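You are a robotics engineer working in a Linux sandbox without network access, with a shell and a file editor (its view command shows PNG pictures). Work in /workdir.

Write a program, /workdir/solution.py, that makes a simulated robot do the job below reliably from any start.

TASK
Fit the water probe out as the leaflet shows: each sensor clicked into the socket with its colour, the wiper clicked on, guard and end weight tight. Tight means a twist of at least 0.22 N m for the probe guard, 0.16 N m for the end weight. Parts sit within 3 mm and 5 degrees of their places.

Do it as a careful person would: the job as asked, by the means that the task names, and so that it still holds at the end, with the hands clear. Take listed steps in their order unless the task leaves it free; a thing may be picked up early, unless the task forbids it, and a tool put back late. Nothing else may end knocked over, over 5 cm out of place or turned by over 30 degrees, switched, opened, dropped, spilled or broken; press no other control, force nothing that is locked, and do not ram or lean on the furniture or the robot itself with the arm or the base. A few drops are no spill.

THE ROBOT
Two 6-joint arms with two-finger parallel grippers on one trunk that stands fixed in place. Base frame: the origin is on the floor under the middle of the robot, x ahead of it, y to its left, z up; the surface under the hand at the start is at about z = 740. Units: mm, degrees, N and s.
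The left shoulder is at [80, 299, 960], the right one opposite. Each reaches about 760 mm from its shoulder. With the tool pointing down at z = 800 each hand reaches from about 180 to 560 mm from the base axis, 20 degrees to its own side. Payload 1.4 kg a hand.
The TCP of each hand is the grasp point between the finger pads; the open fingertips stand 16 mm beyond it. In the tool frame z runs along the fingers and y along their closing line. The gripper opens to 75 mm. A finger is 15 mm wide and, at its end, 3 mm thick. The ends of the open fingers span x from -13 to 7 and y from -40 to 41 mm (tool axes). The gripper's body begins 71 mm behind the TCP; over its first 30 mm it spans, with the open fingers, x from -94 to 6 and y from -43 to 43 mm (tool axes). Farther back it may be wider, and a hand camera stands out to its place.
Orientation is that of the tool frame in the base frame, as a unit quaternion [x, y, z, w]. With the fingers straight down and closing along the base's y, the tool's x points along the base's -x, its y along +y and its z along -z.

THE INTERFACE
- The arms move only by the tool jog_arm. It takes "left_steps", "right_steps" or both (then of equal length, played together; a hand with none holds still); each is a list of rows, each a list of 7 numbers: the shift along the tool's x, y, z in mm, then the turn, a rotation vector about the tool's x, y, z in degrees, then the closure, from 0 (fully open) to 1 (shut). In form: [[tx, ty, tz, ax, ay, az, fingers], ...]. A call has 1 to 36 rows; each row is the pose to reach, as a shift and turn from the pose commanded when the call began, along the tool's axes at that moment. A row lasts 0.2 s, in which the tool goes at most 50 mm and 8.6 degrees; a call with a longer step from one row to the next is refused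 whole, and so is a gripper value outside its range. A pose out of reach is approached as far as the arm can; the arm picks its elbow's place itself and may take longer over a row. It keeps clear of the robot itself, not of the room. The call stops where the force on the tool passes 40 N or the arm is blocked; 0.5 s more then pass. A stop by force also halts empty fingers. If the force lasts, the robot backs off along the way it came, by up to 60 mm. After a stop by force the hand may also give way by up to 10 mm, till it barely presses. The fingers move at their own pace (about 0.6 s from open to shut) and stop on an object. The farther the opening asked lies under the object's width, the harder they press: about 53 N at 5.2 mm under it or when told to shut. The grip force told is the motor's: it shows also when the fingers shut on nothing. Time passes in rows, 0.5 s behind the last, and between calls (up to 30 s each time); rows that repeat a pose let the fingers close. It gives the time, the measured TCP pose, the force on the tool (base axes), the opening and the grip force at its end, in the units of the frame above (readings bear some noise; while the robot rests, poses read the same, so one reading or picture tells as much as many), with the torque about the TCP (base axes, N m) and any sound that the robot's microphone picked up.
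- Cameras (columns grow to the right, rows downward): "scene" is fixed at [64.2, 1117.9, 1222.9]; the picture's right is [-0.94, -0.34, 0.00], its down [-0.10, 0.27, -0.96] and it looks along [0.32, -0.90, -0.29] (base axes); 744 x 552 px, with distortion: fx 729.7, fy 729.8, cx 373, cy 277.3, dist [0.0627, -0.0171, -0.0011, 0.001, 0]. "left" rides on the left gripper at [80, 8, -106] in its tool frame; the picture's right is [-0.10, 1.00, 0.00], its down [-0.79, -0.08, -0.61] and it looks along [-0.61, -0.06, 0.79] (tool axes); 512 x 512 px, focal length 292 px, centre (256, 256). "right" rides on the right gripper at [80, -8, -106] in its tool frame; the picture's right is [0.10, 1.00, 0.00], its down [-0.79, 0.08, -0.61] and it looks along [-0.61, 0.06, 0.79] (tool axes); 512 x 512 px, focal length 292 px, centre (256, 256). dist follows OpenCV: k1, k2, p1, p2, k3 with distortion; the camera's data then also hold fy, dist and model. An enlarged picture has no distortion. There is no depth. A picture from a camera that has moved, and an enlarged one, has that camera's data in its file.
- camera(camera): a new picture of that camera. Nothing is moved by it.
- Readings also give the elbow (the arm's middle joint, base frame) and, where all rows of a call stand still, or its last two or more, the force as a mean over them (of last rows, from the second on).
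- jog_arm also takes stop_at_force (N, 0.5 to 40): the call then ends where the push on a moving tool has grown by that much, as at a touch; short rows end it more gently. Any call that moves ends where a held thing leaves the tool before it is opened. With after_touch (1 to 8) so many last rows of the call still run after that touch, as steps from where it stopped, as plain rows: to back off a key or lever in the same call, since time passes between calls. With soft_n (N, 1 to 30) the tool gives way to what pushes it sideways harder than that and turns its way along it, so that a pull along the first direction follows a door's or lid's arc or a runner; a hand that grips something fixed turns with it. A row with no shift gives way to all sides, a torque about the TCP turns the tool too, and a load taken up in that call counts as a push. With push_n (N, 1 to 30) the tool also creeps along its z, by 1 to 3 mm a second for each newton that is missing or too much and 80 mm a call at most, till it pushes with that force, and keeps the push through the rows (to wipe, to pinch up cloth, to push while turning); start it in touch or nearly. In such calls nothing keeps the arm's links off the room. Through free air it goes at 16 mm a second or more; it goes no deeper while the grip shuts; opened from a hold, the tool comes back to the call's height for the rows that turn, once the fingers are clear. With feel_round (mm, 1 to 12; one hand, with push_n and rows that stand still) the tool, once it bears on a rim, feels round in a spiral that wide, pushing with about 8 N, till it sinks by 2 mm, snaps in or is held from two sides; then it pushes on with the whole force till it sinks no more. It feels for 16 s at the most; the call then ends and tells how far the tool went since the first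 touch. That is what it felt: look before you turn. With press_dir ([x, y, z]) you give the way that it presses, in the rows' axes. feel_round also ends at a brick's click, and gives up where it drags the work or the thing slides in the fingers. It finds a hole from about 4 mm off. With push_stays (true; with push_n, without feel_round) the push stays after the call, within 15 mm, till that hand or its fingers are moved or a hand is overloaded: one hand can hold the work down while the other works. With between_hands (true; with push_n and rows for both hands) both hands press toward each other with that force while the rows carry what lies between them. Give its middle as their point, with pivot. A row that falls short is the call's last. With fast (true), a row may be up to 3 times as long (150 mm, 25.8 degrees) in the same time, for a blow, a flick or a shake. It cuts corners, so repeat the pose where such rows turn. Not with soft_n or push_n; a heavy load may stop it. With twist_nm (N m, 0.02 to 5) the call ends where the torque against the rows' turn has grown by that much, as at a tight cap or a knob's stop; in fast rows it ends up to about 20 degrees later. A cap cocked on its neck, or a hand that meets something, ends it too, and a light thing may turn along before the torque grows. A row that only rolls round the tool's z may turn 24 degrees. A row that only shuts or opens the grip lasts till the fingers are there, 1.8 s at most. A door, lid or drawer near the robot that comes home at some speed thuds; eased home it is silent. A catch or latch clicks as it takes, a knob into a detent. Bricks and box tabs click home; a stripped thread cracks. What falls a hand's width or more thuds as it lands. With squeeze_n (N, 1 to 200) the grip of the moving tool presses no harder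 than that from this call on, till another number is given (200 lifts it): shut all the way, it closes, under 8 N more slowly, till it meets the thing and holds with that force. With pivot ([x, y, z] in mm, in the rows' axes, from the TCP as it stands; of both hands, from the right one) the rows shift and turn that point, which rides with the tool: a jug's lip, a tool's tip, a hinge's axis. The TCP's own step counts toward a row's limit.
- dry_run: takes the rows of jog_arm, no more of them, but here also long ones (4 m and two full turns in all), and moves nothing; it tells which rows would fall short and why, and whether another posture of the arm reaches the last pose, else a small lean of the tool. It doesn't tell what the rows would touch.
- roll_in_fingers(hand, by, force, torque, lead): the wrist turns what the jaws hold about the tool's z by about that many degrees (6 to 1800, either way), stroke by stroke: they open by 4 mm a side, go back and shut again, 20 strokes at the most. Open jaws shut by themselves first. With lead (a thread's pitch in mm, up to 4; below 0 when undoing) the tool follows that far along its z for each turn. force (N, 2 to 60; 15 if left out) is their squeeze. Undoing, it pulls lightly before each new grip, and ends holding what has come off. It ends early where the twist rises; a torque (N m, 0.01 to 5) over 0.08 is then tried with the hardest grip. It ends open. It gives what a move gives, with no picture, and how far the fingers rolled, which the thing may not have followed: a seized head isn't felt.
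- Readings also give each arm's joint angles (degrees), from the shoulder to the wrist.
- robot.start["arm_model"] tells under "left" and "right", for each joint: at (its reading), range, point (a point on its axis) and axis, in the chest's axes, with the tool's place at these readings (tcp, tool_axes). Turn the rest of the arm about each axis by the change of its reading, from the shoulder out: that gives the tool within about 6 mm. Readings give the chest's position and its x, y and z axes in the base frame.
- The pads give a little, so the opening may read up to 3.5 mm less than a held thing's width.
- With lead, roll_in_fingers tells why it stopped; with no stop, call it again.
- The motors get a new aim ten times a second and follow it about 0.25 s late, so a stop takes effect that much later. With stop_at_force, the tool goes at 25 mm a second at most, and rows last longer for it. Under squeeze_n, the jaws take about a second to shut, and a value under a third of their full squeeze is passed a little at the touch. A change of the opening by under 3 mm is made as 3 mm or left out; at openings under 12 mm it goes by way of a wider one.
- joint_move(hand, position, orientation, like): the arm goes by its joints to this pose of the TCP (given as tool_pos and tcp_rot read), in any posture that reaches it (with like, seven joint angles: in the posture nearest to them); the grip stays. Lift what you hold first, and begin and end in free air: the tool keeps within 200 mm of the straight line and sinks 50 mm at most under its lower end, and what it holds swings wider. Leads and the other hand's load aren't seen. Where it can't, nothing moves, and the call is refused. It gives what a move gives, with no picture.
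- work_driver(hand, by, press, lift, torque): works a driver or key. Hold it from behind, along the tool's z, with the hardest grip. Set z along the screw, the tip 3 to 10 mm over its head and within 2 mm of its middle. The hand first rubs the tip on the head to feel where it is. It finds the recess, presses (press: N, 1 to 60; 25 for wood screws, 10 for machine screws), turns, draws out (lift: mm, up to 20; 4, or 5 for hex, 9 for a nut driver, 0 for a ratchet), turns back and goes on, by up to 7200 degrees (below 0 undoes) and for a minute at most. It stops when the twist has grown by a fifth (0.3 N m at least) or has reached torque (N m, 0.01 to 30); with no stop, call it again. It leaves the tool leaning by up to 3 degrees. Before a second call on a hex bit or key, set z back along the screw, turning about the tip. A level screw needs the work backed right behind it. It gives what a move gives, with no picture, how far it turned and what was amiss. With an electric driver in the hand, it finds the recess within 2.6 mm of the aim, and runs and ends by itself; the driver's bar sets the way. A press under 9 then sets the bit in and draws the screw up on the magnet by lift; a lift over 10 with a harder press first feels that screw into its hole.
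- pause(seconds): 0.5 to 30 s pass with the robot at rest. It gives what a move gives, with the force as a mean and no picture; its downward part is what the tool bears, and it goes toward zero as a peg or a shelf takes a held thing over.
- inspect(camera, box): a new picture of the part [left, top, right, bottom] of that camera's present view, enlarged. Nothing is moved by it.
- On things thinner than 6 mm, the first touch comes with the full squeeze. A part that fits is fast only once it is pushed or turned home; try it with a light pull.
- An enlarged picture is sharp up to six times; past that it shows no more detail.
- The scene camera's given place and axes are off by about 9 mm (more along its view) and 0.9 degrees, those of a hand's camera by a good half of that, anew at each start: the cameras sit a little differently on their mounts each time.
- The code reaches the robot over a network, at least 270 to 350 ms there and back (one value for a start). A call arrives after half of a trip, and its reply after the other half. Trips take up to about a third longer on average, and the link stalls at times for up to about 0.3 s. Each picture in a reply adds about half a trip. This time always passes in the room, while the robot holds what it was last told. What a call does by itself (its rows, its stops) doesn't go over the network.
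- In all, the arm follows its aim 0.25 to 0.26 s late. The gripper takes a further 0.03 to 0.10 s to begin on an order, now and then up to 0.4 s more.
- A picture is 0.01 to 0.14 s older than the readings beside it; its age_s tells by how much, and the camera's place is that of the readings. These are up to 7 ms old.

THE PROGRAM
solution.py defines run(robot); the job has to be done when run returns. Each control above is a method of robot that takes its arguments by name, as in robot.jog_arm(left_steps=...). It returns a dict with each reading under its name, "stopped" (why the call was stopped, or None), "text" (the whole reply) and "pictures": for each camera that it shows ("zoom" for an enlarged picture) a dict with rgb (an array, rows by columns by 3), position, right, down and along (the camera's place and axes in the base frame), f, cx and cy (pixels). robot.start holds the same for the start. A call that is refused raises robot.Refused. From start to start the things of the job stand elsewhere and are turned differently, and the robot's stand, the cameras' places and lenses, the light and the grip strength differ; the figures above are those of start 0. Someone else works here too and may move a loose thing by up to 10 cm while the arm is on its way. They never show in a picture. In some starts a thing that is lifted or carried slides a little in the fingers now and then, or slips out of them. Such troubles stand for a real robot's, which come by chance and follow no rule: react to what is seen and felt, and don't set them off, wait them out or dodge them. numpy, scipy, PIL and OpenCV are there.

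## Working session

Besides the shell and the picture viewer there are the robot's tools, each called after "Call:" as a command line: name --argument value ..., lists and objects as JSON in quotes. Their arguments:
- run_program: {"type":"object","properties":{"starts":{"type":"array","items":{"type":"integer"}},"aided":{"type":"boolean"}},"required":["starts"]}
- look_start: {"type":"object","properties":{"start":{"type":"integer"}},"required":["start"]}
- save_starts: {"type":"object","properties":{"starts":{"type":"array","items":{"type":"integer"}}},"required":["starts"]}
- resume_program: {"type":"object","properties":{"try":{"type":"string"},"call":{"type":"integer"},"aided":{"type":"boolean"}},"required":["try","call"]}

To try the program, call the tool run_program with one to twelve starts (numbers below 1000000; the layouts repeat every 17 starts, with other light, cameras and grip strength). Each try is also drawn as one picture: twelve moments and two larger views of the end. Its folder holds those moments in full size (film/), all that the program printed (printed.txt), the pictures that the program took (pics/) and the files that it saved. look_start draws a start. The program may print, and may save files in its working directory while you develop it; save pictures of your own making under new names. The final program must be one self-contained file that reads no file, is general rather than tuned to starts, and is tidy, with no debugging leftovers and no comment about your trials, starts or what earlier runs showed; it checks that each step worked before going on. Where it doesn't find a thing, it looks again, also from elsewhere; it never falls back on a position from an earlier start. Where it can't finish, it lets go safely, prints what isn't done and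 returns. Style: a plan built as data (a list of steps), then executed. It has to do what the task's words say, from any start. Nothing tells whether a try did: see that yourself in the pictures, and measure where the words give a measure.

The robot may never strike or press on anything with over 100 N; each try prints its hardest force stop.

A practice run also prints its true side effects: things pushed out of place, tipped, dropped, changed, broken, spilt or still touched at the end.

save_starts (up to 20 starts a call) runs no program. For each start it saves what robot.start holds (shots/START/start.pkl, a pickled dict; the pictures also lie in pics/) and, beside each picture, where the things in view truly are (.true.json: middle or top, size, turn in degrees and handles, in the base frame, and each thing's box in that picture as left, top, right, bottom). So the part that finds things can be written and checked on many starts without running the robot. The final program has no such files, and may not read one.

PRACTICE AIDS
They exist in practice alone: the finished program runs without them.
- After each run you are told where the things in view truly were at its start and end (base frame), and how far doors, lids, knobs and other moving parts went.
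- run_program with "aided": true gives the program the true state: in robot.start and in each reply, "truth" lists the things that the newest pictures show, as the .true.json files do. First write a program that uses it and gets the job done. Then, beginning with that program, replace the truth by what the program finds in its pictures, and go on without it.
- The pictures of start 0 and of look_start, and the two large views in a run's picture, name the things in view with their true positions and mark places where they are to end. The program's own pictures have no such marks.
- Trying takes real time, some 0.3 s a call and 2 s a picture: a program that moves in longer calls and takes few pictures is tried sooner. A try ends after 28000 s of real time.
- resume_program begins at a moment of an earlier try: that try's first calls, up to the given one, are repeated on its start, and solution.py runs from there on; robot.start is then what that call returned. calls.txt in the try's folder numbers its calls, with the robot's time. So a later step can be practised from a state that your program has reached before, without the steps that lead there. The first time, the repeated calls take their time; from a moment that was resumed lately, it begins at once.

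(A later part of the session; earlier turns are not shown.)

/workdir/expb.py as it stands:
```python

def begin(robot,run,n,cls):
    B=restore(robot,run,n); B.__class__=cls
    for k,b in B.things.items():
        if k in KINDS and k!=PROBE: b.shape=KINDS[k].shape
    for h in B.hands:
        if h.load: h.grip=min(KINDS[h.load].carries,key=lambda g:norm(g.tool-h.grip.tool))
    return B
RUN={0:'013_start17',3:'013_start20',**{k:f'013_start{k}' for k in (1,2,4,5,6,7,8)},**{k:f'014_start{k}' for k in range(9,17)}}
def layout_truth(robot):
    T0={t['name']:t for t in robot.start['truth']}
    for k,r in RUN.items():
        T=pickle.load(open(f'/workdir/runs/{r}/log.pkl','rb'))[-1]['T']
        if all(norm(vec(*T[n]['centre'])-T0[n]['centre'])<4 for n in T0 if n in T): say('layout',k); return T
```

```bash
cd /workdir && wc -l src/*.py && cat mk.sh && cat exp0.py && cat src/k_fit.py
```

```text
  113 src/a_geom.py
  187 src/b_shapes.py
  111 src/c_parts.py
  278 src/d_vision.py
  241 src/e_arm.py
  102 src/f_room.py
   90 src/g_kit.py
  192 src/h_look.py
  110 src/i_plan.py
  142 src/j_handle.py
  258 src/k_fit.py
   53 src/l_main.py
 1877 total
#!/bin/bash
# mk.sh upto exp.py [run call]
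cd /workdir; cat src/[a-$1]_*.py devhooks.py expb.py $2 > solution.py
if [ -n "$3" ]; then echo "RESUME=('$3',$4)" >> solution.py; else echo "RESUME=None" >> solution.py; fi
python3 -m py_compile solution.py


# ------------------------------------------------------------------ fitting the parts

THREAD_PITCH = 2.0
HARDEST_PUSH = 56


class Fitter(Handler):
    """Brings parts to the probe and makes them fast."""

    def see_probe(self, hand, also=(), near=None):
        """The probe's pose as this hand sees it from where it is, and the picture, which shows these bodies too.
        near is where it was last seen while the arm is bent by a load."""
        probe, radius = (self.things[PROBE], 5) if near is None else (Body(self.things[PROBE].shape, near), 10)
        whole = Group((probe.shape, pose()), *((KINDS[name].shape, KINDS[name].seat) for name in self.fitted))
        seen = Body(whole, probe.pose, slack(radius, 0.4))
        top = max([0] + [KINDS[name].seat[2, 3] + 2 * KINDS[name].middle[2] for name in self.fitted])
        low = min([max(top - 95, -28)] + [(body.pose - probe.pose)[2, 3] - 40 for body in also])
        rims = [28 * heading(azimuth) + z * UP for azimuth in range(0, 360, 45) for z in (low, top)]
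        view = hand.view(np.vstack([apply(probe.pose, rims), *map(around, also)]))
        view.blockers += [body for body in self.room.others(PROBE, *self.fitted) if body not in also]
        score = settle(view, seen, radius, also)
        note("probe", view, [seen, *also], hand, hand.load, round(score, 2), (seen.pose - probe.pose)[:3, 3], rotvec_of(seen.pose @ inv(probe.pose)), fitted=list(self.fitted))  # DEV
        if score < 0.4:
            raise Trouble("the probe is not to be made out")
        view.blockers.append(seen)
        return seen.pose, view

    def see_seat(self, hand):
        """Measures the load and its seat in one picture. Returns the seat's pose."""
        part = KINDS[hand.load]
        probe, view = self.see_probe(hand, [Body(part.shape, hand.load_pose)])
        self.look_at_load(hand, view)
        say("rel", rel(hand, probe @ part.seat), true_rel(hand.load))  # DEV
        return probe @ part.seat

    def gauge(self, hand, name, highest):
        """How far above its seat the part sits. If it is not there, it counts as missing."""
        part = KINDS[name]
        probe, view = self.see_probe(hand, [self.things[name]])
        self.seat_seen = seat = probe @ part.seat
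        trials = [Body(part.shape, seat @ pose((0, 0, height)), slack((0.5, 0.5, 1), (0.4, 0.4, 3)))
                  for height in np.arange(0, highest + 1, 1.5)]
        for trial in trials:
            fit([view], [trial], (1, 0.7, 0.5, 0.4))
        best = max(trials, key=lambda trial: view.agreement(trial)[0])
        height = (inv(seat) @ best.pose)[2, 3]
        note("gauge", view, [best], hand, name, round(view.agreement(best)[0], 2), (inv(seat) @ best.pose)[:3, 3], rotvec_of(inv(seat) @ best.pose), true_rel(name))  # DEV
        if view.agreement(best)[0] < 0.6:
            self.miss(name)
            return None
        self.things[name].pose = self.things[PROBE].pose @ part.seat @ pose((0, 0, height))
        return height

    def is_on_seat(self, name, highest):
        if name not in self.things:
            return False
        off = (inv(self.things[PROBE].pose @ KINDS[name].seat) @ self.things[name].pose)[:3, 3]
        return norm(off[:2]) < 3 and -2 < off[2] < highest

    def tool_for(self, hand, seat, height):
        """The tool pose, turned least from the present one, that holds the load this high above its seat."""
        at, now = seat @ pose((0, 0, height)), hand.load_pose
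        if KINDS[hand.load].is_round:
            at = pose(at[:3, 3], rotation(swing(now[:3, 2], at[:3, 2])) @ now[:3, :3])
        return at @ inv(hand.held)

    def align(self, hand, height):
        """Brings the load this high above its seat. Returns the seat.
        Each correction ends with the same little motion, so that the joints' friction stays alike."""
        for _ in range(6):
            seat = self.see_seat(hand)
            goal = self.tool_for(hand, seat, height)
            off = (goal @ hand.held - hand.load_pose)[:3, 3]
            if norm(off[:2]) < 0.9 and abs(off[2]) < 2.5 and norm(rotvec_of(goal @ inv(hand.tool))) < 1.5:
                break
            hand.go(shifted(goal, 4 * UP + 2 * goal[:3, 1]), goal, stride=5)
        return seat

    def circle(self, hand, about, radius):
        """Bears down lightly and goes round this tool pose, so that the load drops into what it has just missed."""
        bearing = nudged(about, give(hand.side, about, -5 * UP))
        hand.move(*(shifted(bearing, radius * heading(azimuth)) for azimuth in range(0, 420, 30)), bearing)

    def enter(self, hand, seat, gate, below):
        """Lets the load down through one of its gates, and on to below if nothing holds it up."""
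        inside = max(gate - 2, (gate + KINDS[hand.load].rest) / 2)
        for radius in (0, 2, 3.5, 5, 6.5):
            if radius:
                self.circle(hand, self.tool_for(hand, seat, gate - 2), radius)
            self.lower(hand, self.tool_for(hand, seat, max(below, gate - 12)), step=4)
            say("lowered", gate, radius, round(hand.height_over(seat), 1), hand.force, true_rel(hand.load))  # DEV
            if hand.height_over(seat) < gate - 6 or hand.height_over(self.see_seat(hand)) < inside:
                if below < gate - 12:
                    self.lower(hand, self.tool_for(hand, seat, below), step=12)
                return
        raise Trouble(f"the {hand.load} does not go in")

    def insert(self, hand):
        """Takes the load over its seat and down through its gates, till it rests."""
        name, part = hand.load, KINDS[hand.load]
        choice = seating(self.room, hand, name, hand.grip)
        if choice.ease <= 0:
            raise Trouble(f"the {name} cannot be brought to its place")
        seat = self.things[PROBE].pose @ part.seat
        self.travel(hand, shifted(choice.tool, (part.gates[0] + 20 - part.let_go) * UP))
        for gate, below in zip(part.gates, [gate + 4 for gate in part.gates[1:]] + [part.rest - 1.5]):
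            if gate > part.blind:
                seat = self.align(hand, gate + 4)
            self.enter(hand, seat, gate, below)

    def press(self, hand):
        """Pushes straight down, harder and harder, till it clicks or gives way; then takes the push back.
        The arm bends more than its readings tell, so the camera keeps the tool on its line."""
        line, eased, gone = hand.tool, hand.aim, np.zeros(3)
        first = probe = self.see_probe(hand)[0]
        try:
            for force in range(4, HARDEST_PUSH, 4):
                harder = nudged(hand.aim, give(hand.side, line, -4 * UP))
                if self.link.heard_click() or hand.move(shifted(harder, -0.8 * gone * (1, 1, 0)), stride=2, turn=1):
                    return
                probe, depth = self.see_probe(hand, near=probe)[0], gone[2]
                gone = (first @ inv(probe) @ hand.tool - line)[:3, 3]
                say("press", force, (hand.tool - line)[:3, 3], "true", gone, hand.force, self.link.heard_click())  # DEV
                if norm(gone[:2]) > 6 or depth - gone[2] > (0.65 if force > 8 else 3):
                    return
        finally:
            hand.move(shifted(eased, min(gone[2], 0) * UP), stride=4)

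    def resists_pull(self, hand):
        """Whether the load stays where it is at a light pull."""
        line, eased, before = hand.tool, hand.aim, self.see_probe(hand)[0]
        hand.move(shifted(line, 6 * UP), stride=2)
        risen = (before @ inv(self.see_probe(hand, near=before)[0]) @ hand.tool - line)[2, 3]
        say("pull", round(risen, 2), hand.force, true_rel(hand.load))  # DEV
        hand.move(eased, stride=2)
        return risen < 1 and not self.link.heard_pop()

    def find_again(self, name):
        """Looks for a part that is not where it was: first on the probe, then on the table."""
        part = KINDS[name]
        self.things[name] = Body(part.shape, self.things[PROBE].pose @ part.seat)
        choice = best_of(seating(self.room, hand, name, grip) for hand in self.hands for grip in part.grips)
        self.travel(choice.hand, self.stand_off(choice, name, 45, 15))
        if self.gauge(choice.hand, name, part.gates[-1]) is None:
            self.search([thing for thing in LOOSE if thing not in self.fitted], fallen=name)
        if name not in self.things:
            raise Trouble(f"the {name} is nowhere to be seen")

    def height_of(self, hand, name, highest=9):
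        height = self.gauge(hand, name, highest)
        if height is None:
            raise Trouble(f"the {name} is not on the probe")
        return height

    def slip_on(self, name):
        """Lets the ring go over the neck, down which it slides."""
        if not self.is_on_seat(name, 2):
            hand = self.take(name)
            self.insert(hand)
            self.let_go(hand, self.things[PROBE].pose @ KINDS[name].seat, 14)
            if self.height_of(hand, name, 24) > 2:
                raise Trouble(f"the {name} is stuck on the neck")

    def click_in(self, name):
        """Sets the part into its socket and presses till it is heard to click or resists a pull."""
        hand = self.take(name)
        self.link.sounds = ""
        self.insert(hand)
        for _ in range(4):
            self.press(hand)
            if self.link.heard_click() or hand.height_over(self.see_seat(hand)) < 2.5 and self.resists_pull(hand):
                self.let_go(hand, self.things[PROBE].pose @ KINDS[name].seat)
                if self.height_of(hand, name) < 2 and not self.link.heard_pop():
                    return
                break
            self.link.sounds = ""
        raise Trouble(f"the {name} has not clicked in")

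    def turn(self, hand, axis, angle, **options):
        """Turns the command clockwise about the vertical through axis, following the thread down."""
        turns = np.linspace(0, angle, 1 + int(np.ceil(angle / 7)))[1:]
        return hand.move(*(shifted(turned(hand.aim, -turn * UP, axis), -turn / 360 * THREAD_PITCH * UP)
                           for turn in turns), turn=7.1, **options)

    def tighten(self, hand, axis, twist):
        """Turns on in small steps. Returns whether the torque has shown well over this twist several times."""
        shown = 0
        for _ in range(10):
            self.turn(hand, axis, 3, rest=2)
            shown += hand.twist_about(axis) > twist + 0.2
            say("twist", round(hand.twist_about(axis), 2))  # DEV
            if shown == 3:
                return True
        return False

    def screw_on(self, name):
        """Sets the part on its thread, turns it a little so that it stays, and screws it home."""
        part, hand = KINDS[name], None
        if not self.is_on_seat(name, part.rest + 1):
            hand = self.take(name)
            self.insert(hand)
            axis = hand.load_pose[:3, 3]
            ahead = [turned(hand.tool, -turn * UP, axis) for turn in range(5, 50, 5)]
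            self.turn(hand, axis, 5 * np.cumprod(self.room.ease(hand, ahead, 75) > 10).sum() + 1)
            self.let_go(hand, self.things[PROBE].pose @ part.seat @ pose((0, 0, part.rest)))
        self.screw_home(name, hand)

    def screw_home(self, name, hand):
        """Turns the part stroke by stroke till it is down on its seat and tight."""
        part = KINDS[name]
        sweep = best_of(sweeps(self.room, self.hands, name, hand))
        if sweep is None:
            raise Trouble(f"there is no room to turn the {name}")
        hand, axis = sweep.hand, (self.things[PROBE].pose @ part.seat)[:3, 3]
        hand.closure, start = 0, shifted(sweep.tool, part.rest * UP)
        self.travel(hand, backed(start, 50, 10))
        self.reach(hand, backed(start, 15, 0), tries=1)
        tight = False
        for _ in range(int(3 * 360 * part.rest / THREAD_PITCH / sweep.goal)):
            height = self.height_of(hand, name)
            if tight and height < 1.2:
                return self.withdraw(hand)
            axis = self.seat_seen[:3, 3]
            start = shifted(sweep.tool, axis - (self.things[PROBE].pose @ part.seat)[:3, 3] + height * UP)
            self.reach(hand, start, within=1.2, tries=2)
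            hand.set_gap(0, squeeze_n=150 * part.twist + 5)
            stopped = self.turn(hand, axis, sweep.goal, twist_nm=0.3)
            left = sweep.goal - wrap(azimuth_of(start[:3, 1]) - azimuth_of(hand.tool[:3, 1]))
            say("stroke", hand.gap, round(left), round(hand.twist_about(axis), 2), bool(stopped), true_rel(name))  # DEV
            tight = bool(stopped) and left > 30 and self.tighten(hand, axis, part.twist)
            hand.set_gap(75)
            back = wrap(azimuth_of(start[:3, 1]) - azimuth_of(hand.tool[:3, 1]))
            hand.go(*(turned(start, -turn * UP, axis) for turn in np.linspace(back, 0, 2 + int(back / 6))), turn=7.1)
        raise Trouble(f"the {name} does not get tight")

    def tick_off(self, name):
        self.fitted.append(name)
        self.things[name].pose = self.things[PROBE].pose @ KINDS[name].seat

    def get_free(self):
        """Opens empty fingers and takes them out of whatever they were at."""
        for hand in self.hands:
            if hand.load is None and hand.closure > 0.9:
                hand.set_gap(min(hand.gap + 20, 75), squeeze_n=200)
                self.withdraw(hand)

    def stand_back(self):
        """Puts back what a hand still holds, and parks the hands."""
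        for hand in self.hands:
            with contextlib.suppress(Trouble):
                if hand.load:
                    self.put_down(hand, hand.origin)
        self.get_free()
        for hand in self.hands:
            with contextlib.suppress(Trouble):
                self.drive(hand, lookout(hand, 50))
```

```bash
cd /workdir && cat src/g_kit.py src/l_main.py
```

```text
# ------------------------------------------------------------------ the things and how they are handled

LEAFLET, HOLDER, PROBE = "leaflet", "sensor holder", "probe"
RING, SHAFT, BRUSH, GUARD, WEIGHT = "bumper ring", "wiper shaft", "wiper brush", "probe guard", "end weight"
SENSORS = [f"{colour} sensor" for colour in COLOURS]
PARTS = [RING, *SENSORS, SHAFT, BRUSH, GUARD, WEIGHT]
LOOSE = [HOLDER, *PARTS, LEAFLET]


def standing(azimuths=(0,), height=0):
    return [upright(UP * (TABLE + height), azimuth) for azimuth in azimuths]


def lying(radius, length, step):
    return [pointing(UP * (TABLE + radius) - length / 2 * heading(azimuth), heading(azimuth))
            for azimuth in range(0, 180, step)]


class Grip:
    """A way to hold a part: its point at this height, over the spot (x, y), lies between the pads, depth beyond
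    the TCP. The fingers are raised by pitch from pointing down its axis. cost ranks the grips."""

    def __init__(self, height, pitch, opening, depth=11.5, azimuth=0, spot=(0, 0), cost=0):
        self.tool = pitched(vec(*spot, height), azimuth, pitch) @ pose((-1, 0, -depth))
        self.opening, self.cost = opening, cost


class Kind:
    """A kind of thing. rests are its poses on the table and stowed those in the holder; a search tries them
    every grain (mm), by the outline of its cue."""

    def __init__(self, shape, rests, grain, cue=None, stowed=()):
        self.shape, self.rests, self.grain, self.cue, self.stowed = shape, rests, grain, cue, stowed
        self.middle = (shape.skin().min(0) + shape.skin().max(0)) / 2


class Part(Kind):
    """A thing to be fitted. seat is its place on the probe. On its way down it enters something narrow at each of
    the gates, below blind it hides the probe from the camera, it is let down to rest without force, and the fingers
    leave it at let_go (all in mm above the seat).
    It can be fitted with any of its grips, and carried with those of carries too. A round part may be
    held and seated at any turn about its axis."""

    def __init__(self, *kind, seat, gates, rest, grips, carries=(), let_go=0, blind=0, squeeze=200, is_round=True):
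        super().__init__(*kind)
        self.seat, self.gates, self.rest, self.let_go, self.blind = seat, gates, rest, let_go, blind
        self.grips, self.carries, self.squeeze, self.is_round = grips, [*grips, *carries], squeeze, is_round
        self.spins = [upright((0, 0, 0), spin) for spin in (range(0, 360, 5) if is_round else [0])]


class Screw(Part):
    """A part that is screwed home with one of its wrenches (grips) till the twist (N m) is reached."""

    def __init__(self, *kind, twist, wrenches, **part):
        super().__init__(*kind, **part)
        self.twist, self.wrenches = twist, wrenches


def rod(shape, length, cue, socket, height, gates):
    return Part(shape, lying(6, length, 10), 4, cue, standing(height=4), seat=pose((*socket, -12)), gates=gates, rest=1,
                grips=[Grip(height, pitch, 25, 8, cost=abs(pitch - 48) / 3) for pitch in (48, 40, 58)])


KINDS = {
    PROBE: Kind(probe_shape(False), standing(height=PROBE_HEIGHT), 8, CUES["blue"]),
    LEAFLET: Kind(leaflet_shape(), standing(range(-140, -20, 4)), 10),
    HOLDER: Kind(holder_shape(), standing(range(0, 180, 8)), 9, DARK),
    RING: Part(ring_shape(), standing(), 5, CUES["orange"], seat=pose((0, 0, -25)), gates=[25], rest=21, let_go=22,
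               squeeze=25, grips=[Grip(11.3, pitch, 22, spot=(0, side * 27.6), cost=abs(pitch - 45) / 1.5)
                                  for pitch in (45, 50, 54, 35) for side in (-1, 1)]),
    **{name: rod(sensor_shape(colour), 78, CUES[colour], SOCKETS[colour], 66, [12])
       for name, colour in zip(SENSORS, COLOURS)},
    SHAFT: rod(shaft_shape(), 102, None, (0, 0), 90, [78, 12]),
    BRUSH: Part(brush_shape(), [], 3, None, standing(range(0, 360, 15), 26), seat=upright((0, 0, 67.3), 180), gates=[7.8], rest=1, is_round=False,
                grips=[Grip(23, pitch, 34, 11, azimuth, cost=abs(wrap(2 * azimuth)) / 20)
                       for pitch in (48, 58) for azimuth in (0, -15, 15, -30, 30, 180)]
                + [Grip(23, pitch, 46, 11, azimuth, spot=(7, 0), cost=5) for pitch in (48, 58) for azimuth in (-90, 90)]),
    GUARD: Screw(guard_shape(), lying(29, 132, 12) + standing(), 8, DARK, seat=pose((0, 0, -14)), gates=[110, 80, 14],
                 rest=6, blind=40, twist=0.22, wrenches=[Grip(15, 80, 75, 4), Grip(18, 55, 75, 6, cost=6)],
                 grips=[Grip(15, pitch, 75, depth, cost=abs(pitch - 80) / 4 + depth / 2 - 2)
                        for pitch in (60, 70, 80, 90, 100) for depth in (4, 9)] + [Grip(18, 53, 75, 7, cost=6)],
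                 carries=[Grip(height, pitch, 75, depth, cost=depth / 2) for height in (13, 114) for depth in (4, 11)
                          for pitch in (-130, -110, -90, -75, -67, -58, -45, 50, 70, 90, 110, 130)]),
    WEIGHT: Screw(weight_shape(), standing(), 4, None, seat=pose((0, 0, 110)), gates=[8], rest=6, twist=0.16,
                  wrenches=[Grip(19, 70, 75, 8), Grip(19, 80, 75, 8, cost=1), Grip(19, 60, 75, 9, cost=2)],
                  grips=[Grip(17, pitch, 75, cost=abs(pitch - 47) / 3) for pitch in (47, 52, 40)],
                  carries=[Grip(17, pitch, 75) for pitch in (30, 15, 0)]),
}


# ------------------------------------------------------------------ the job

ATTEMPTS = 5


def plan_for(bench):
    """The leaflet's steps: each a part and the way to make it fast. Far sockets are filled before near ones."""
    probe = bench.things[PROBE].pose
    sensors = sorted(SENSORS, key=lambda name: -norm((probe @ KINDS[name].seat)[:3, 3] - arm_base(1)))
    return [(RING, bench.slip_on),
            *((name, bench.click_in) for name in sensors),
            (SHAFT, bench.click_in),
            (BRUSH, bench.click_in),
            (GUARD, bench.screw_on),
            (WEIGHT, bench.screw_on)]


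def carry_out(bench, name, fasten):
    """One step of the plan, taken up again from where things stand if it does not work out."""
    for attempt in range(1, ATTEMPTS + 1):
        checkpoint(bench.link.robot, bench, name); say("STEP", name, round(_time.process_time()), bench.link.reading["t"])  # DEV
        try:
            bench.get_free()
            if name not in bench.things and all(hand.load != name for hand in bench.hands):
                bench.find_again(name)
            fasten(name)
            return bench.tick_off(name)
        except Trouble as trouble:
            say("TROUBLE", trouble, true_rel(name))  # DEV
            if attempt == ATTEMPTS:
                raise
            print(f"Trying again: {trouble}.")


def run(robot):
    bench = Fitter(robot)
    try:
        if RESUME: bench = begin(robot, *RESUME, Fitter)  # DEV
        if not RESUME:  # DEV
            bench.get_bearings()
            bench.search(LOOSE)
        for name, fasten in plan_for(bench):
            if name in bench.fitted: continue  # DEV
            carry_out(bench, name, fasten)
    except (Trouble, robot.Refused) as trouble:
        print(f"Stopped: {trouble}.")
    except Exception: say(traceback.format_exc()[-900:]); print("CRASH")  # DEV
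    bench.stand_back()
    left = [name for name in PARTS if name not in bench.fitted]
    print(f"Not done: {', '.join(left)}." if left else "The probe is fitted out.")
    save_log()  # DEV
```

```bash
cd /workdir && cat src/e_arm.py src/f_room.py
```

```text
# ------------------------------------------------------------------ arms

UPPER_ARM, FOREARM, WRIST_LINK = 264.0, 252.2, 74.0
WRIST_IN_TOOL = vec(-44, 0, -166)
STIFFNESS = vec(6, 6.9, 6, 0.35, 0.25, 0.16)
OFFSET_SPREAD = vec(0.3, 0.8, 1, 2.5, 2.5, 2.5, 10, 10)


def arm_base(side):
    return vec(60, 300 * side, 960)


def arm_posture(side, tools, offsets=np.zeros(6)):
    """For each tool pose, how many degrees the joints keep from their limits (below 0: out of reach),
    and the places of shoulder, elbow, wrist pitch joint and wrist."""
    def dot(a, b):
        return (a * b).sum(1)

    tools = np.reshape(tools, (-1, 4, 4))
    wrist, fingers = tools[:, :3, :3] @ WRIST_IN_TOOL + tools[:, :3, 3], tools[:, :3, 2]
    out = (wrist - arm_base(side)) * (1, 1, 0)
    out /= np.linalg.norm(out, axis=1, keepdims=True)
    across = np.cross(UP, out)
    yaw = np.arcsin(dot(fingers, across).clip(-0.9999, 0.9999))
    link = (fingers - np.sin(yaw)[:, None] * across) / np.cos(yaw)[:, None]
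    level_x = np.cross(across, link)
    roll = np.arctan2(dot(np.cross(level_x, tools[:, :3, 0]), fingers), dot(level_x, tools[:, :3, 0]))
    shoulder, joint = arm_base(side) + 20 * out, wrist - WRIST_LINK * link
    span, rise = dot(joint - shoulder, out), (joint - shoulder)[:, 2]
    cosine = (span ** 2 + rise ** 2 - UPPER_ARM ** 2 - FOREARM ** 2) / (2 * UPPER_ARM * FOREARM)
    bend = np.arccos(cosine.clip(-1, 1))
    lean = np.arctan2(span, rise) - np.arctan2(FOREARM * np.sin(bend), UPPER_ARM + FOREARM * np.cos(bend))
    elbow = shoulder + UPPER_ARM * (out * np.sin(lean)[:, None] + UP * np.cos(lean)[:, None])
    pitch = np.arctan2(dot(link, out), link[:, 2]) - lean - bend
    azimuth, lean, bend, pitch, yaw, roll = np.degrees([np.arctan2(out[:, 1], out[:, 0]), lean, bend, pitch, yaw, roll])
    spare = np.array([120 - abs(azimuth), lean + 45, np.minimum(bend - 12, 150 - bend),
                      88 - abs(wrap(pitch - 13.76)), 80 - abs(yaw), 118 - abs(roll)]) - abs(offsets[:6, None])
    return np.minimum(spare.min(0), 1000 * (1 - cosine) - 12), (shoulder, elbow, joint, wrist)


def joint_lines(side, tool):
    """A point on each joint's axis, and the axes, from the shoulder out."""
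    shoulder, elbow, joint, wrist = (place[0] for place in arm_posture(side, tool)[1])
    across = unit(np.cross(UP, shoulder - arm_base(side)))
    return (np.array([arm_base(side), shoulder, elbow, joint, wrist, wrist]),
            np.array([UP, across, across, across, np.cross(unit(wrist - joint), across), tool[:3, 2]]))


def jacobian(side, tool, point):
    """How a point that rides with the tool shifts (mm) and turns (degrees) for a degree of each joint."""
    places, axes = joint_lines(side, tool)
    return np.hstack([np.radians(np.cross(axes, point - places)), axes]).T


def give(side, tool, force):
    """How the command has to lead the tool (shift and turn) for the soft joints to push with this force."""
    moves = jacobian(side, tool, tool[:3, 3])
    return moves @ (np.degrees(moves[:3].T @ force) / 1000 / STIFFNESS)


class Trouble(Exception):
    """A step did not work out."""


class Hand:
    """One arm with its gripper and camera. offsets are what the joints and the base's x and y truly have more
    than they read; mount corrects the camera's place on the fingers; aim is the commanded pose; load names what the
    fingers hold, held is its pose in the tool frame and width the opening that it left them."""

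    def __init__(self, link, name):
        self.link, self.name, self.side = link, name, 1 if name == "left" else -1
        self.closure, self.mount, self.offsets = 0.0, np.eye(4), np.zeros(8)
        self.aim, self.sightings = self.tool, []
        self.load, self.held, self.grip, self.origin, self.width = None, None, None, None, 0

    def read(self, key):
        return self.link.reading[f"{self.name}_{key}"]

    @property
    def tool_as_read(self):
        return pose(self.read("tool_pos"), Rotation.from_quat(self.read("tcp_rot")).as_matrix())

    @property
    def tool(self):
        return self.truly(self.tool_as_read)

    def truly(self, tool):
        for place, axis, offset in reversed([*zip(*joint_lines(self.side, tool), self.offsets)]):
            tool = turned(tool, offset * axis, place)
        return shifted(tool, (*self.offsets[6:], 0))

    def as_read(self, tool):
        read = tool
        for _ in range(3):
            read = read @ inv(self.truly(read)) @ tool
        return read

    @property
    def gap(self):
        return self.read("finger_gap")

    @property
    def force(self):
        return vec(*self.read("wrist_force"))

    @property
    def load_pose(self):
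        return self.tool @ self.held

    def height_over(self, seat):
        return (inv(seat) @ self.load_pose)[2, 3]

    def twist_about(self, point):
        """The torque (N m) on the tool about the vertical through the point."""
        return self.read("wrist_torque")[2] + np.cross(self.tool[:3, 3] - point, self.force)[2] / 1000

    def send(self, path, **options):
        """One call through these commanded poses. Returns why it ended short, or None."""
        back = inv(self.as_read(self.aim))
        steps = [back @ self.as_read(goal) for goal in path]
        rows = [[float(x) for x in (*step[:3, 3], *rotvec_of(step), self.closure)] for step in steps]
        reply = self.link.call("jog_arm", **{f"{self.name}_steps": rows}, **options)
        stopped = reply["stopped"] or ("out of reach" if "out of reach" in reply["text"] else None)
        self.aim = self.tool if stopped else path[-1]
        if self.load and self.gap < 0.6 * self.width:
            name, self.load = self.load, None
            raise Trouble(f"the {name} slipped out of the fingers")
        return stopped

    def move(self, *goals, stride=30, turn=7, rest=0, **options):
        """Takes the command through these poses."""
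        path = [step for a, b in zip((self.aim, *goals), goals) for step in line_of(a, b, stride, turn)]
        path += path[-1:] * rest
        for first in range(0, len(path), 36):
            stopped = self.send(path[first:first + 36], **options)
            if stopped:
                return stopped
        return None

    def go(self, *goals, **options):
        """Takes the unloaded tool through these poses, making up for how it trails the command."""
        self.aim = self.tool
        return self.move(*goals, **options)

    def set_gap(self, gap, **options):
        self.closure = float(np.clip(1 - gap / 75, 0, 1))
        return self.move(self.aim, rest=1, **options)

    def view(self, around, border=8):
        """A picture from this hand, enlarged to the given points."""
        return self.placed(self.link.zoom(self.name, self.lens(), around, border))

    def wide_view(self):
        """The half of the picture that the fingers leave free, at twice the detail."""
        width, height = (int(x) for x in self.lens().size)
        halves = [self.link.call("inspect", camera=self.name, box=[left, 0, left + width // 2, height // 2])
                  ["pictures"]["zoom"] for left in (0, width // 2)]
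        left, right = (half["rgb"].astype(float) for half in halves)
        gain = np.median((left[:, -2:] + 1) / (right[:, :2] + 1), axis=(0, 1))
        return self.placed(View({**halves[0], "rgb": np.hstack([left, right * gain]).clip(0, 255)}))

    def placed(self, view):
        lens = self.lens()
        view.pose, view.blockers = lens.pose, lens.blockers
        return view

    def lens(self, tool=None):
        """The start picture's camera, put where the camera is now or would be at this tool pose."""
        view, tool = copy.copy(self.link.first_views[self.name]), self.tool if tool is None else tool
        view.pose = tool @ self.mount @ self.link.first_mounts[self.name]
        view.blockers = [Body(finger_shape(round(self.gap)), tool)]
        return view

    def measure_mount(self):
        """Corrects the camera's place by where it sees the fingers. Returns the agreement."""
        view = self.view(apply(self.tool, [(0, y, z) for y in (-48, 48) for z in (-35, 25)]))
        view.blockers = []
        fingers = Body(finger_shape(self.gap), self.tool, slack(8, 0.3))
        score = settle(view, fingers, 16, depths=(-18, -12, -6, 0, 6, 12, 18))
        if score > 0.6:
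            self.mount = inv(fingers.pose) @ self.tool @ self.mount
        return score


class Link:
    """The robot's interface, with its latest readings."""

    def __init__(self, robot):
        self.robot, self.reading, self.sounds = robot, robot.start, ""
        self.first_views = {name: View(picture) for name, picture in robot.start["pictures"].items()}
        self.hands = [Hand(self, name) for name in ("left", "right")]
        self.first_mounts = {hand.name: inv(hand.tool) @ self.first_views[hand.name].pose for hand in self.hands}

    def call(self, control, **arguments):
        reply = getattr(self.robot, control)(**arguments)
        if "left_tool_pos" in reply:
            self.reading = reply
            self.sounds += str(reply.get("heard", ""))
        return reply

    def heard_click(self):
        """Whether a catch was heard to take, and not to pop open since."""
        return any(sound in self.sounds.rpartition("pop")[2] for sound in ("snap", "click"))

    def heard_pop(self):
        return "pop" in self.sounds and not self.heard_click()

    def reconcile(self, hand, seen):
        """Takes one more sighting of the fixed, upright probe and finds the joint offsets that make all
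        sightings agree. Returns the probe's pose."""
        hand.sightings.append((hand.tool_as_read, inv(hand.tool) @ seen))
        probe = upright((*seen[:2, 3], TABLE + PROBE_HEIGHT), azimuth_of(seen[:3, 0]))
        for _ in range(3):
            rows, errors = [], []
            for k, one in enumerate(self.hands):
                for read, relative in one.sightings:
                    at, row = one.truly(read) @ relative, np.zeros((6, 19))
                    row[:, 8 * k:8 * k + 8] = np.hstack([jacobian(one.side, one.truly(read), at[:3, 3]), np.eye(6, 2)])
                    row[[0, 1, 5], [16, 17, 18]] = -1
                    weight = np.repeat([1, 4], 3) / (0.5 + norm(relative[:3, 3]) / 200)
                    rows.append(weight[:, None] * row)
                    errors.append(weight * np.r_[at[:3, 3] - probe[:3, 3], rotvec_of(at @ inv(probe))])
                rows.append(np.eye(19)[8 * k:8 * k + 8] / OFFSET_SPREAD[:, None])
                errors.append(one.offsets / OFFSET_SPREAD)
            change = np.linalg.lstsq(np.vstack(rows), -np.concatenate(errors), rcond=None)[0]
            probe = nudged(probe, vec(change[16], change[17], 0, 0, 0, change[18]))
            for k, one in enumerate(self.hands):
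                one.offsets = one.offsets + change[8 * k:8 * k + 8]
        for one in self.hands:
            one.aim = one.tool
        return probe

    def zoom(self, camera, lens, around, border):
        pixels = lens.project(around).reshape(-1, 2)
        low, high = (np.clip(end, 0, lens.size) for end in (pixels.min(0) - border, pixels.max(0) + border))
        half = lens.size / 2 * np.clip(((high - low) / lens.size).max(), 1 / 6, 1)
        middle = np.clip((low + high) / 2, half, lens.size - half)
        window = [int(round(x)) for x in (*(middle - half), *(middle + half))]
        return View(self.call("inspect", camera=camera, box=window)["pictures"]["zoom"])



# ------------------------------------------------------------------ moving among the things

SAFE = 16.0


def hand_balls(gap):
    """Balls (x, y, z, radius) in the tool frame that cover the fingers, the gripper and its camera."""
    balls = []
    for z in (16, 10, 3, -4, -12, -22, -34, -48, -62):
        depth, thickness = 13 + 0.87 * (16 - z), np.interp(-z, (-16, 9, 62), (2.8, 6.8, 28))
        balls += [(x, side * (gap / 2 + y), z, 0) for x in np.linspace(6, 6 - depth, 3 + int(depth / 30))
                  for y in (0, thickness) for side in (-1, 1)]
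    balls += [(x, y, z, 8) for x in np.linspace(2, -90, 5) for y in np.linspace(-42, 42, 5) for z in (-68, -98)]
    balls += [(x, 0, -132 + 0.2 * x, 13) for x in (10, 30, 50)]
    balls += [(x, y, z, 9) for x, z in ((95, -123), (82, -109), (70, -120)) for y in (-20, 20)]
    return np.array(balls + [(84, 0, -111, 13), (-44, 0, -130, 42), (-44, 0, -166, 46)], float)


def trunk_shape():
    """The robot's own platform with the feet of its arms."""
    shape = Shape().solid(box((-150, 175), (-460, 460), (810, 893)))
    return shape.solid(Tube(60, 893, 1060, (60, 300))).solid(Tube(60, 893, 1060, (60, -300)))


class Room:
    """What stands where, by name."""

    def __init__(self, things):
        self.things = things

    def others(self, *names):
        return [body for name, body in self.things.items() if name not in names]

    def but(self, *names):
        return Room({name: body for name, body in self.things.items() if name not in names})

    def plus(self, name, body):
        return Room({**self.things, name: body})

    def screened(self, point, eyes):
        """For each eye, whether something stands in or close to its line of sight to the point."""
        return np.any([body.shape.hides(apply(inv(body.pose), point), apply(inv(body.pose), eyes), 5)
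                       for body in self.things.values()], axis=0)

    def clearance(self, hand, tools, gap, load=None):
        """For each tool pose: how far arm, hand and load (points in the tool frame) keep from the things,
        how far from the table, and the joints' spare degrees."""
        tools = np.reshape(tools, (-1, 4, 4))
        spare, (_, elbow, joint, wrist) = arm_posture(hand.side, tools, hand.offsets)
        balls = hand_balls(gap)
        if load is not None:
            balls = np.vstack([balls, np.column_stack([load, np.zeros(len(load))])])
        arm = np.stack([(wrist + joint) / 2, *(joint + share * (elbow - joint) for share in (0, 0.2, 0.4, 0.6))], axis=1)
        points = np.hstack([balls[:, :3] @ tools[:, :3, :3].transpose(0, 2, 1) + tools[:, None, :3, 3], arm])
        radii = np.r_[balls[:, 3], np.full(arm.shape[1], 46)]
        room = np.full(points.shape[:2], 99.0)
        for body in self.things.values():
            skin = apply(body.pose, body.shape.skin())
            near = ((points > skin.min(0) - 80) & (points < skin.max(0) + 80)).all(2) & (spare > 0)[:, None]
            if near.any():
                room[near] = np.minimum(room[near], body.shape.distance(apply(inv(body.pose), points[near])))
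        return (room - radii).min(1), (points[..., 2] - radii).min(1) - TABLE, spare

    def ease(self, hand, tools, gap, load=None):
        """How comfortable each tool pose is; below 0 it cannot be taken."""
        room, height, spare = self.clearance(hand, tools, gap, load)
        worst = np.min([room - 1, height - 0.5, spare - 3], axis=0)
        return np.where(worst < 0, worst, np.minimum(3 * np.minimum(room, 6) + 0.5 * np.minimum(spare, 25), 1.5 * spare))

    def route(self, hand, goal, gap, load=None):
        """Poses that lead the tool to the goal in straight, free lines, or None."""
        ends = [hand.tool, goal]
        nodes = ends + [shifted(end, lift * UP - back * unit((end[:3, 3] - arm_base(hand.side)) * (1, 1, 0)))
                        for end in ends for lift, back in ((30, 0), (70, 0), (130, 0), (20, 60), (80, 80), (160, 90))]
        nodes += [pitched(arm_base(hand.side) + out * heading(azimuth) + rise * UP, azimuth, pitch)
                  for azimuth in range(-60, 61, 30) for out, rise, pitch in ((300, -30, 20), (320, 110, 50))]
        room, height, spare = self.clearance(hand, nodes, gap, load)
        room = np.minimum(np.minimum(room, height), SAFE)
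        usable = (room > room[:2].min() - 0.5) & (spare > 3)
        usable[:2] = True
        length = np.array([[norm(a[:3, 3] - b[:3, 3]) + 2 * norm(rotvec_of(a @ inv(b))) + 20 for b in nodes]
                           for a in nodes]) * np.outer(usable, usable)
        checked = set()
        while True:
            before = dijkstra(length, indices=1, return_predecessors=True)[1]
            chain = [0]
            while chain[-1] > 1 or len(chain) == 1:
                chain.append(before[chain[-1]])
            if chain[-1] < 0:
                return None
            for a, b in set(zip(chain, chain[1:])) - checked:
                path = line_of(nodes[a], nodes[b], 8, 3)
                ways = np.linalg.norm(np.array(path)[:, None, :3, 3] - np.array(nodes)[[a, b], :3, 3], axis=2)
                needed = np.minimum((room[[a, b]] + 0.2 * (ways - 40).clip(0)).min(1) - 1.5, SAFE - 1.5)
                free, above, slack_left = self.clearance(hand, path, gap, load)
                if (np.minimum(free, above) < needed).any() or slack_left.min() < min(2, spare[a] - 1, spare[b] - 1):
                    length[a, b] = length[b, a] = 0
                checked.add((a, b))
            if all(length[a, b] for a, b in zip(chain, chain[1:])):
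                return [nodes[k] for k in chain[1:]]
```

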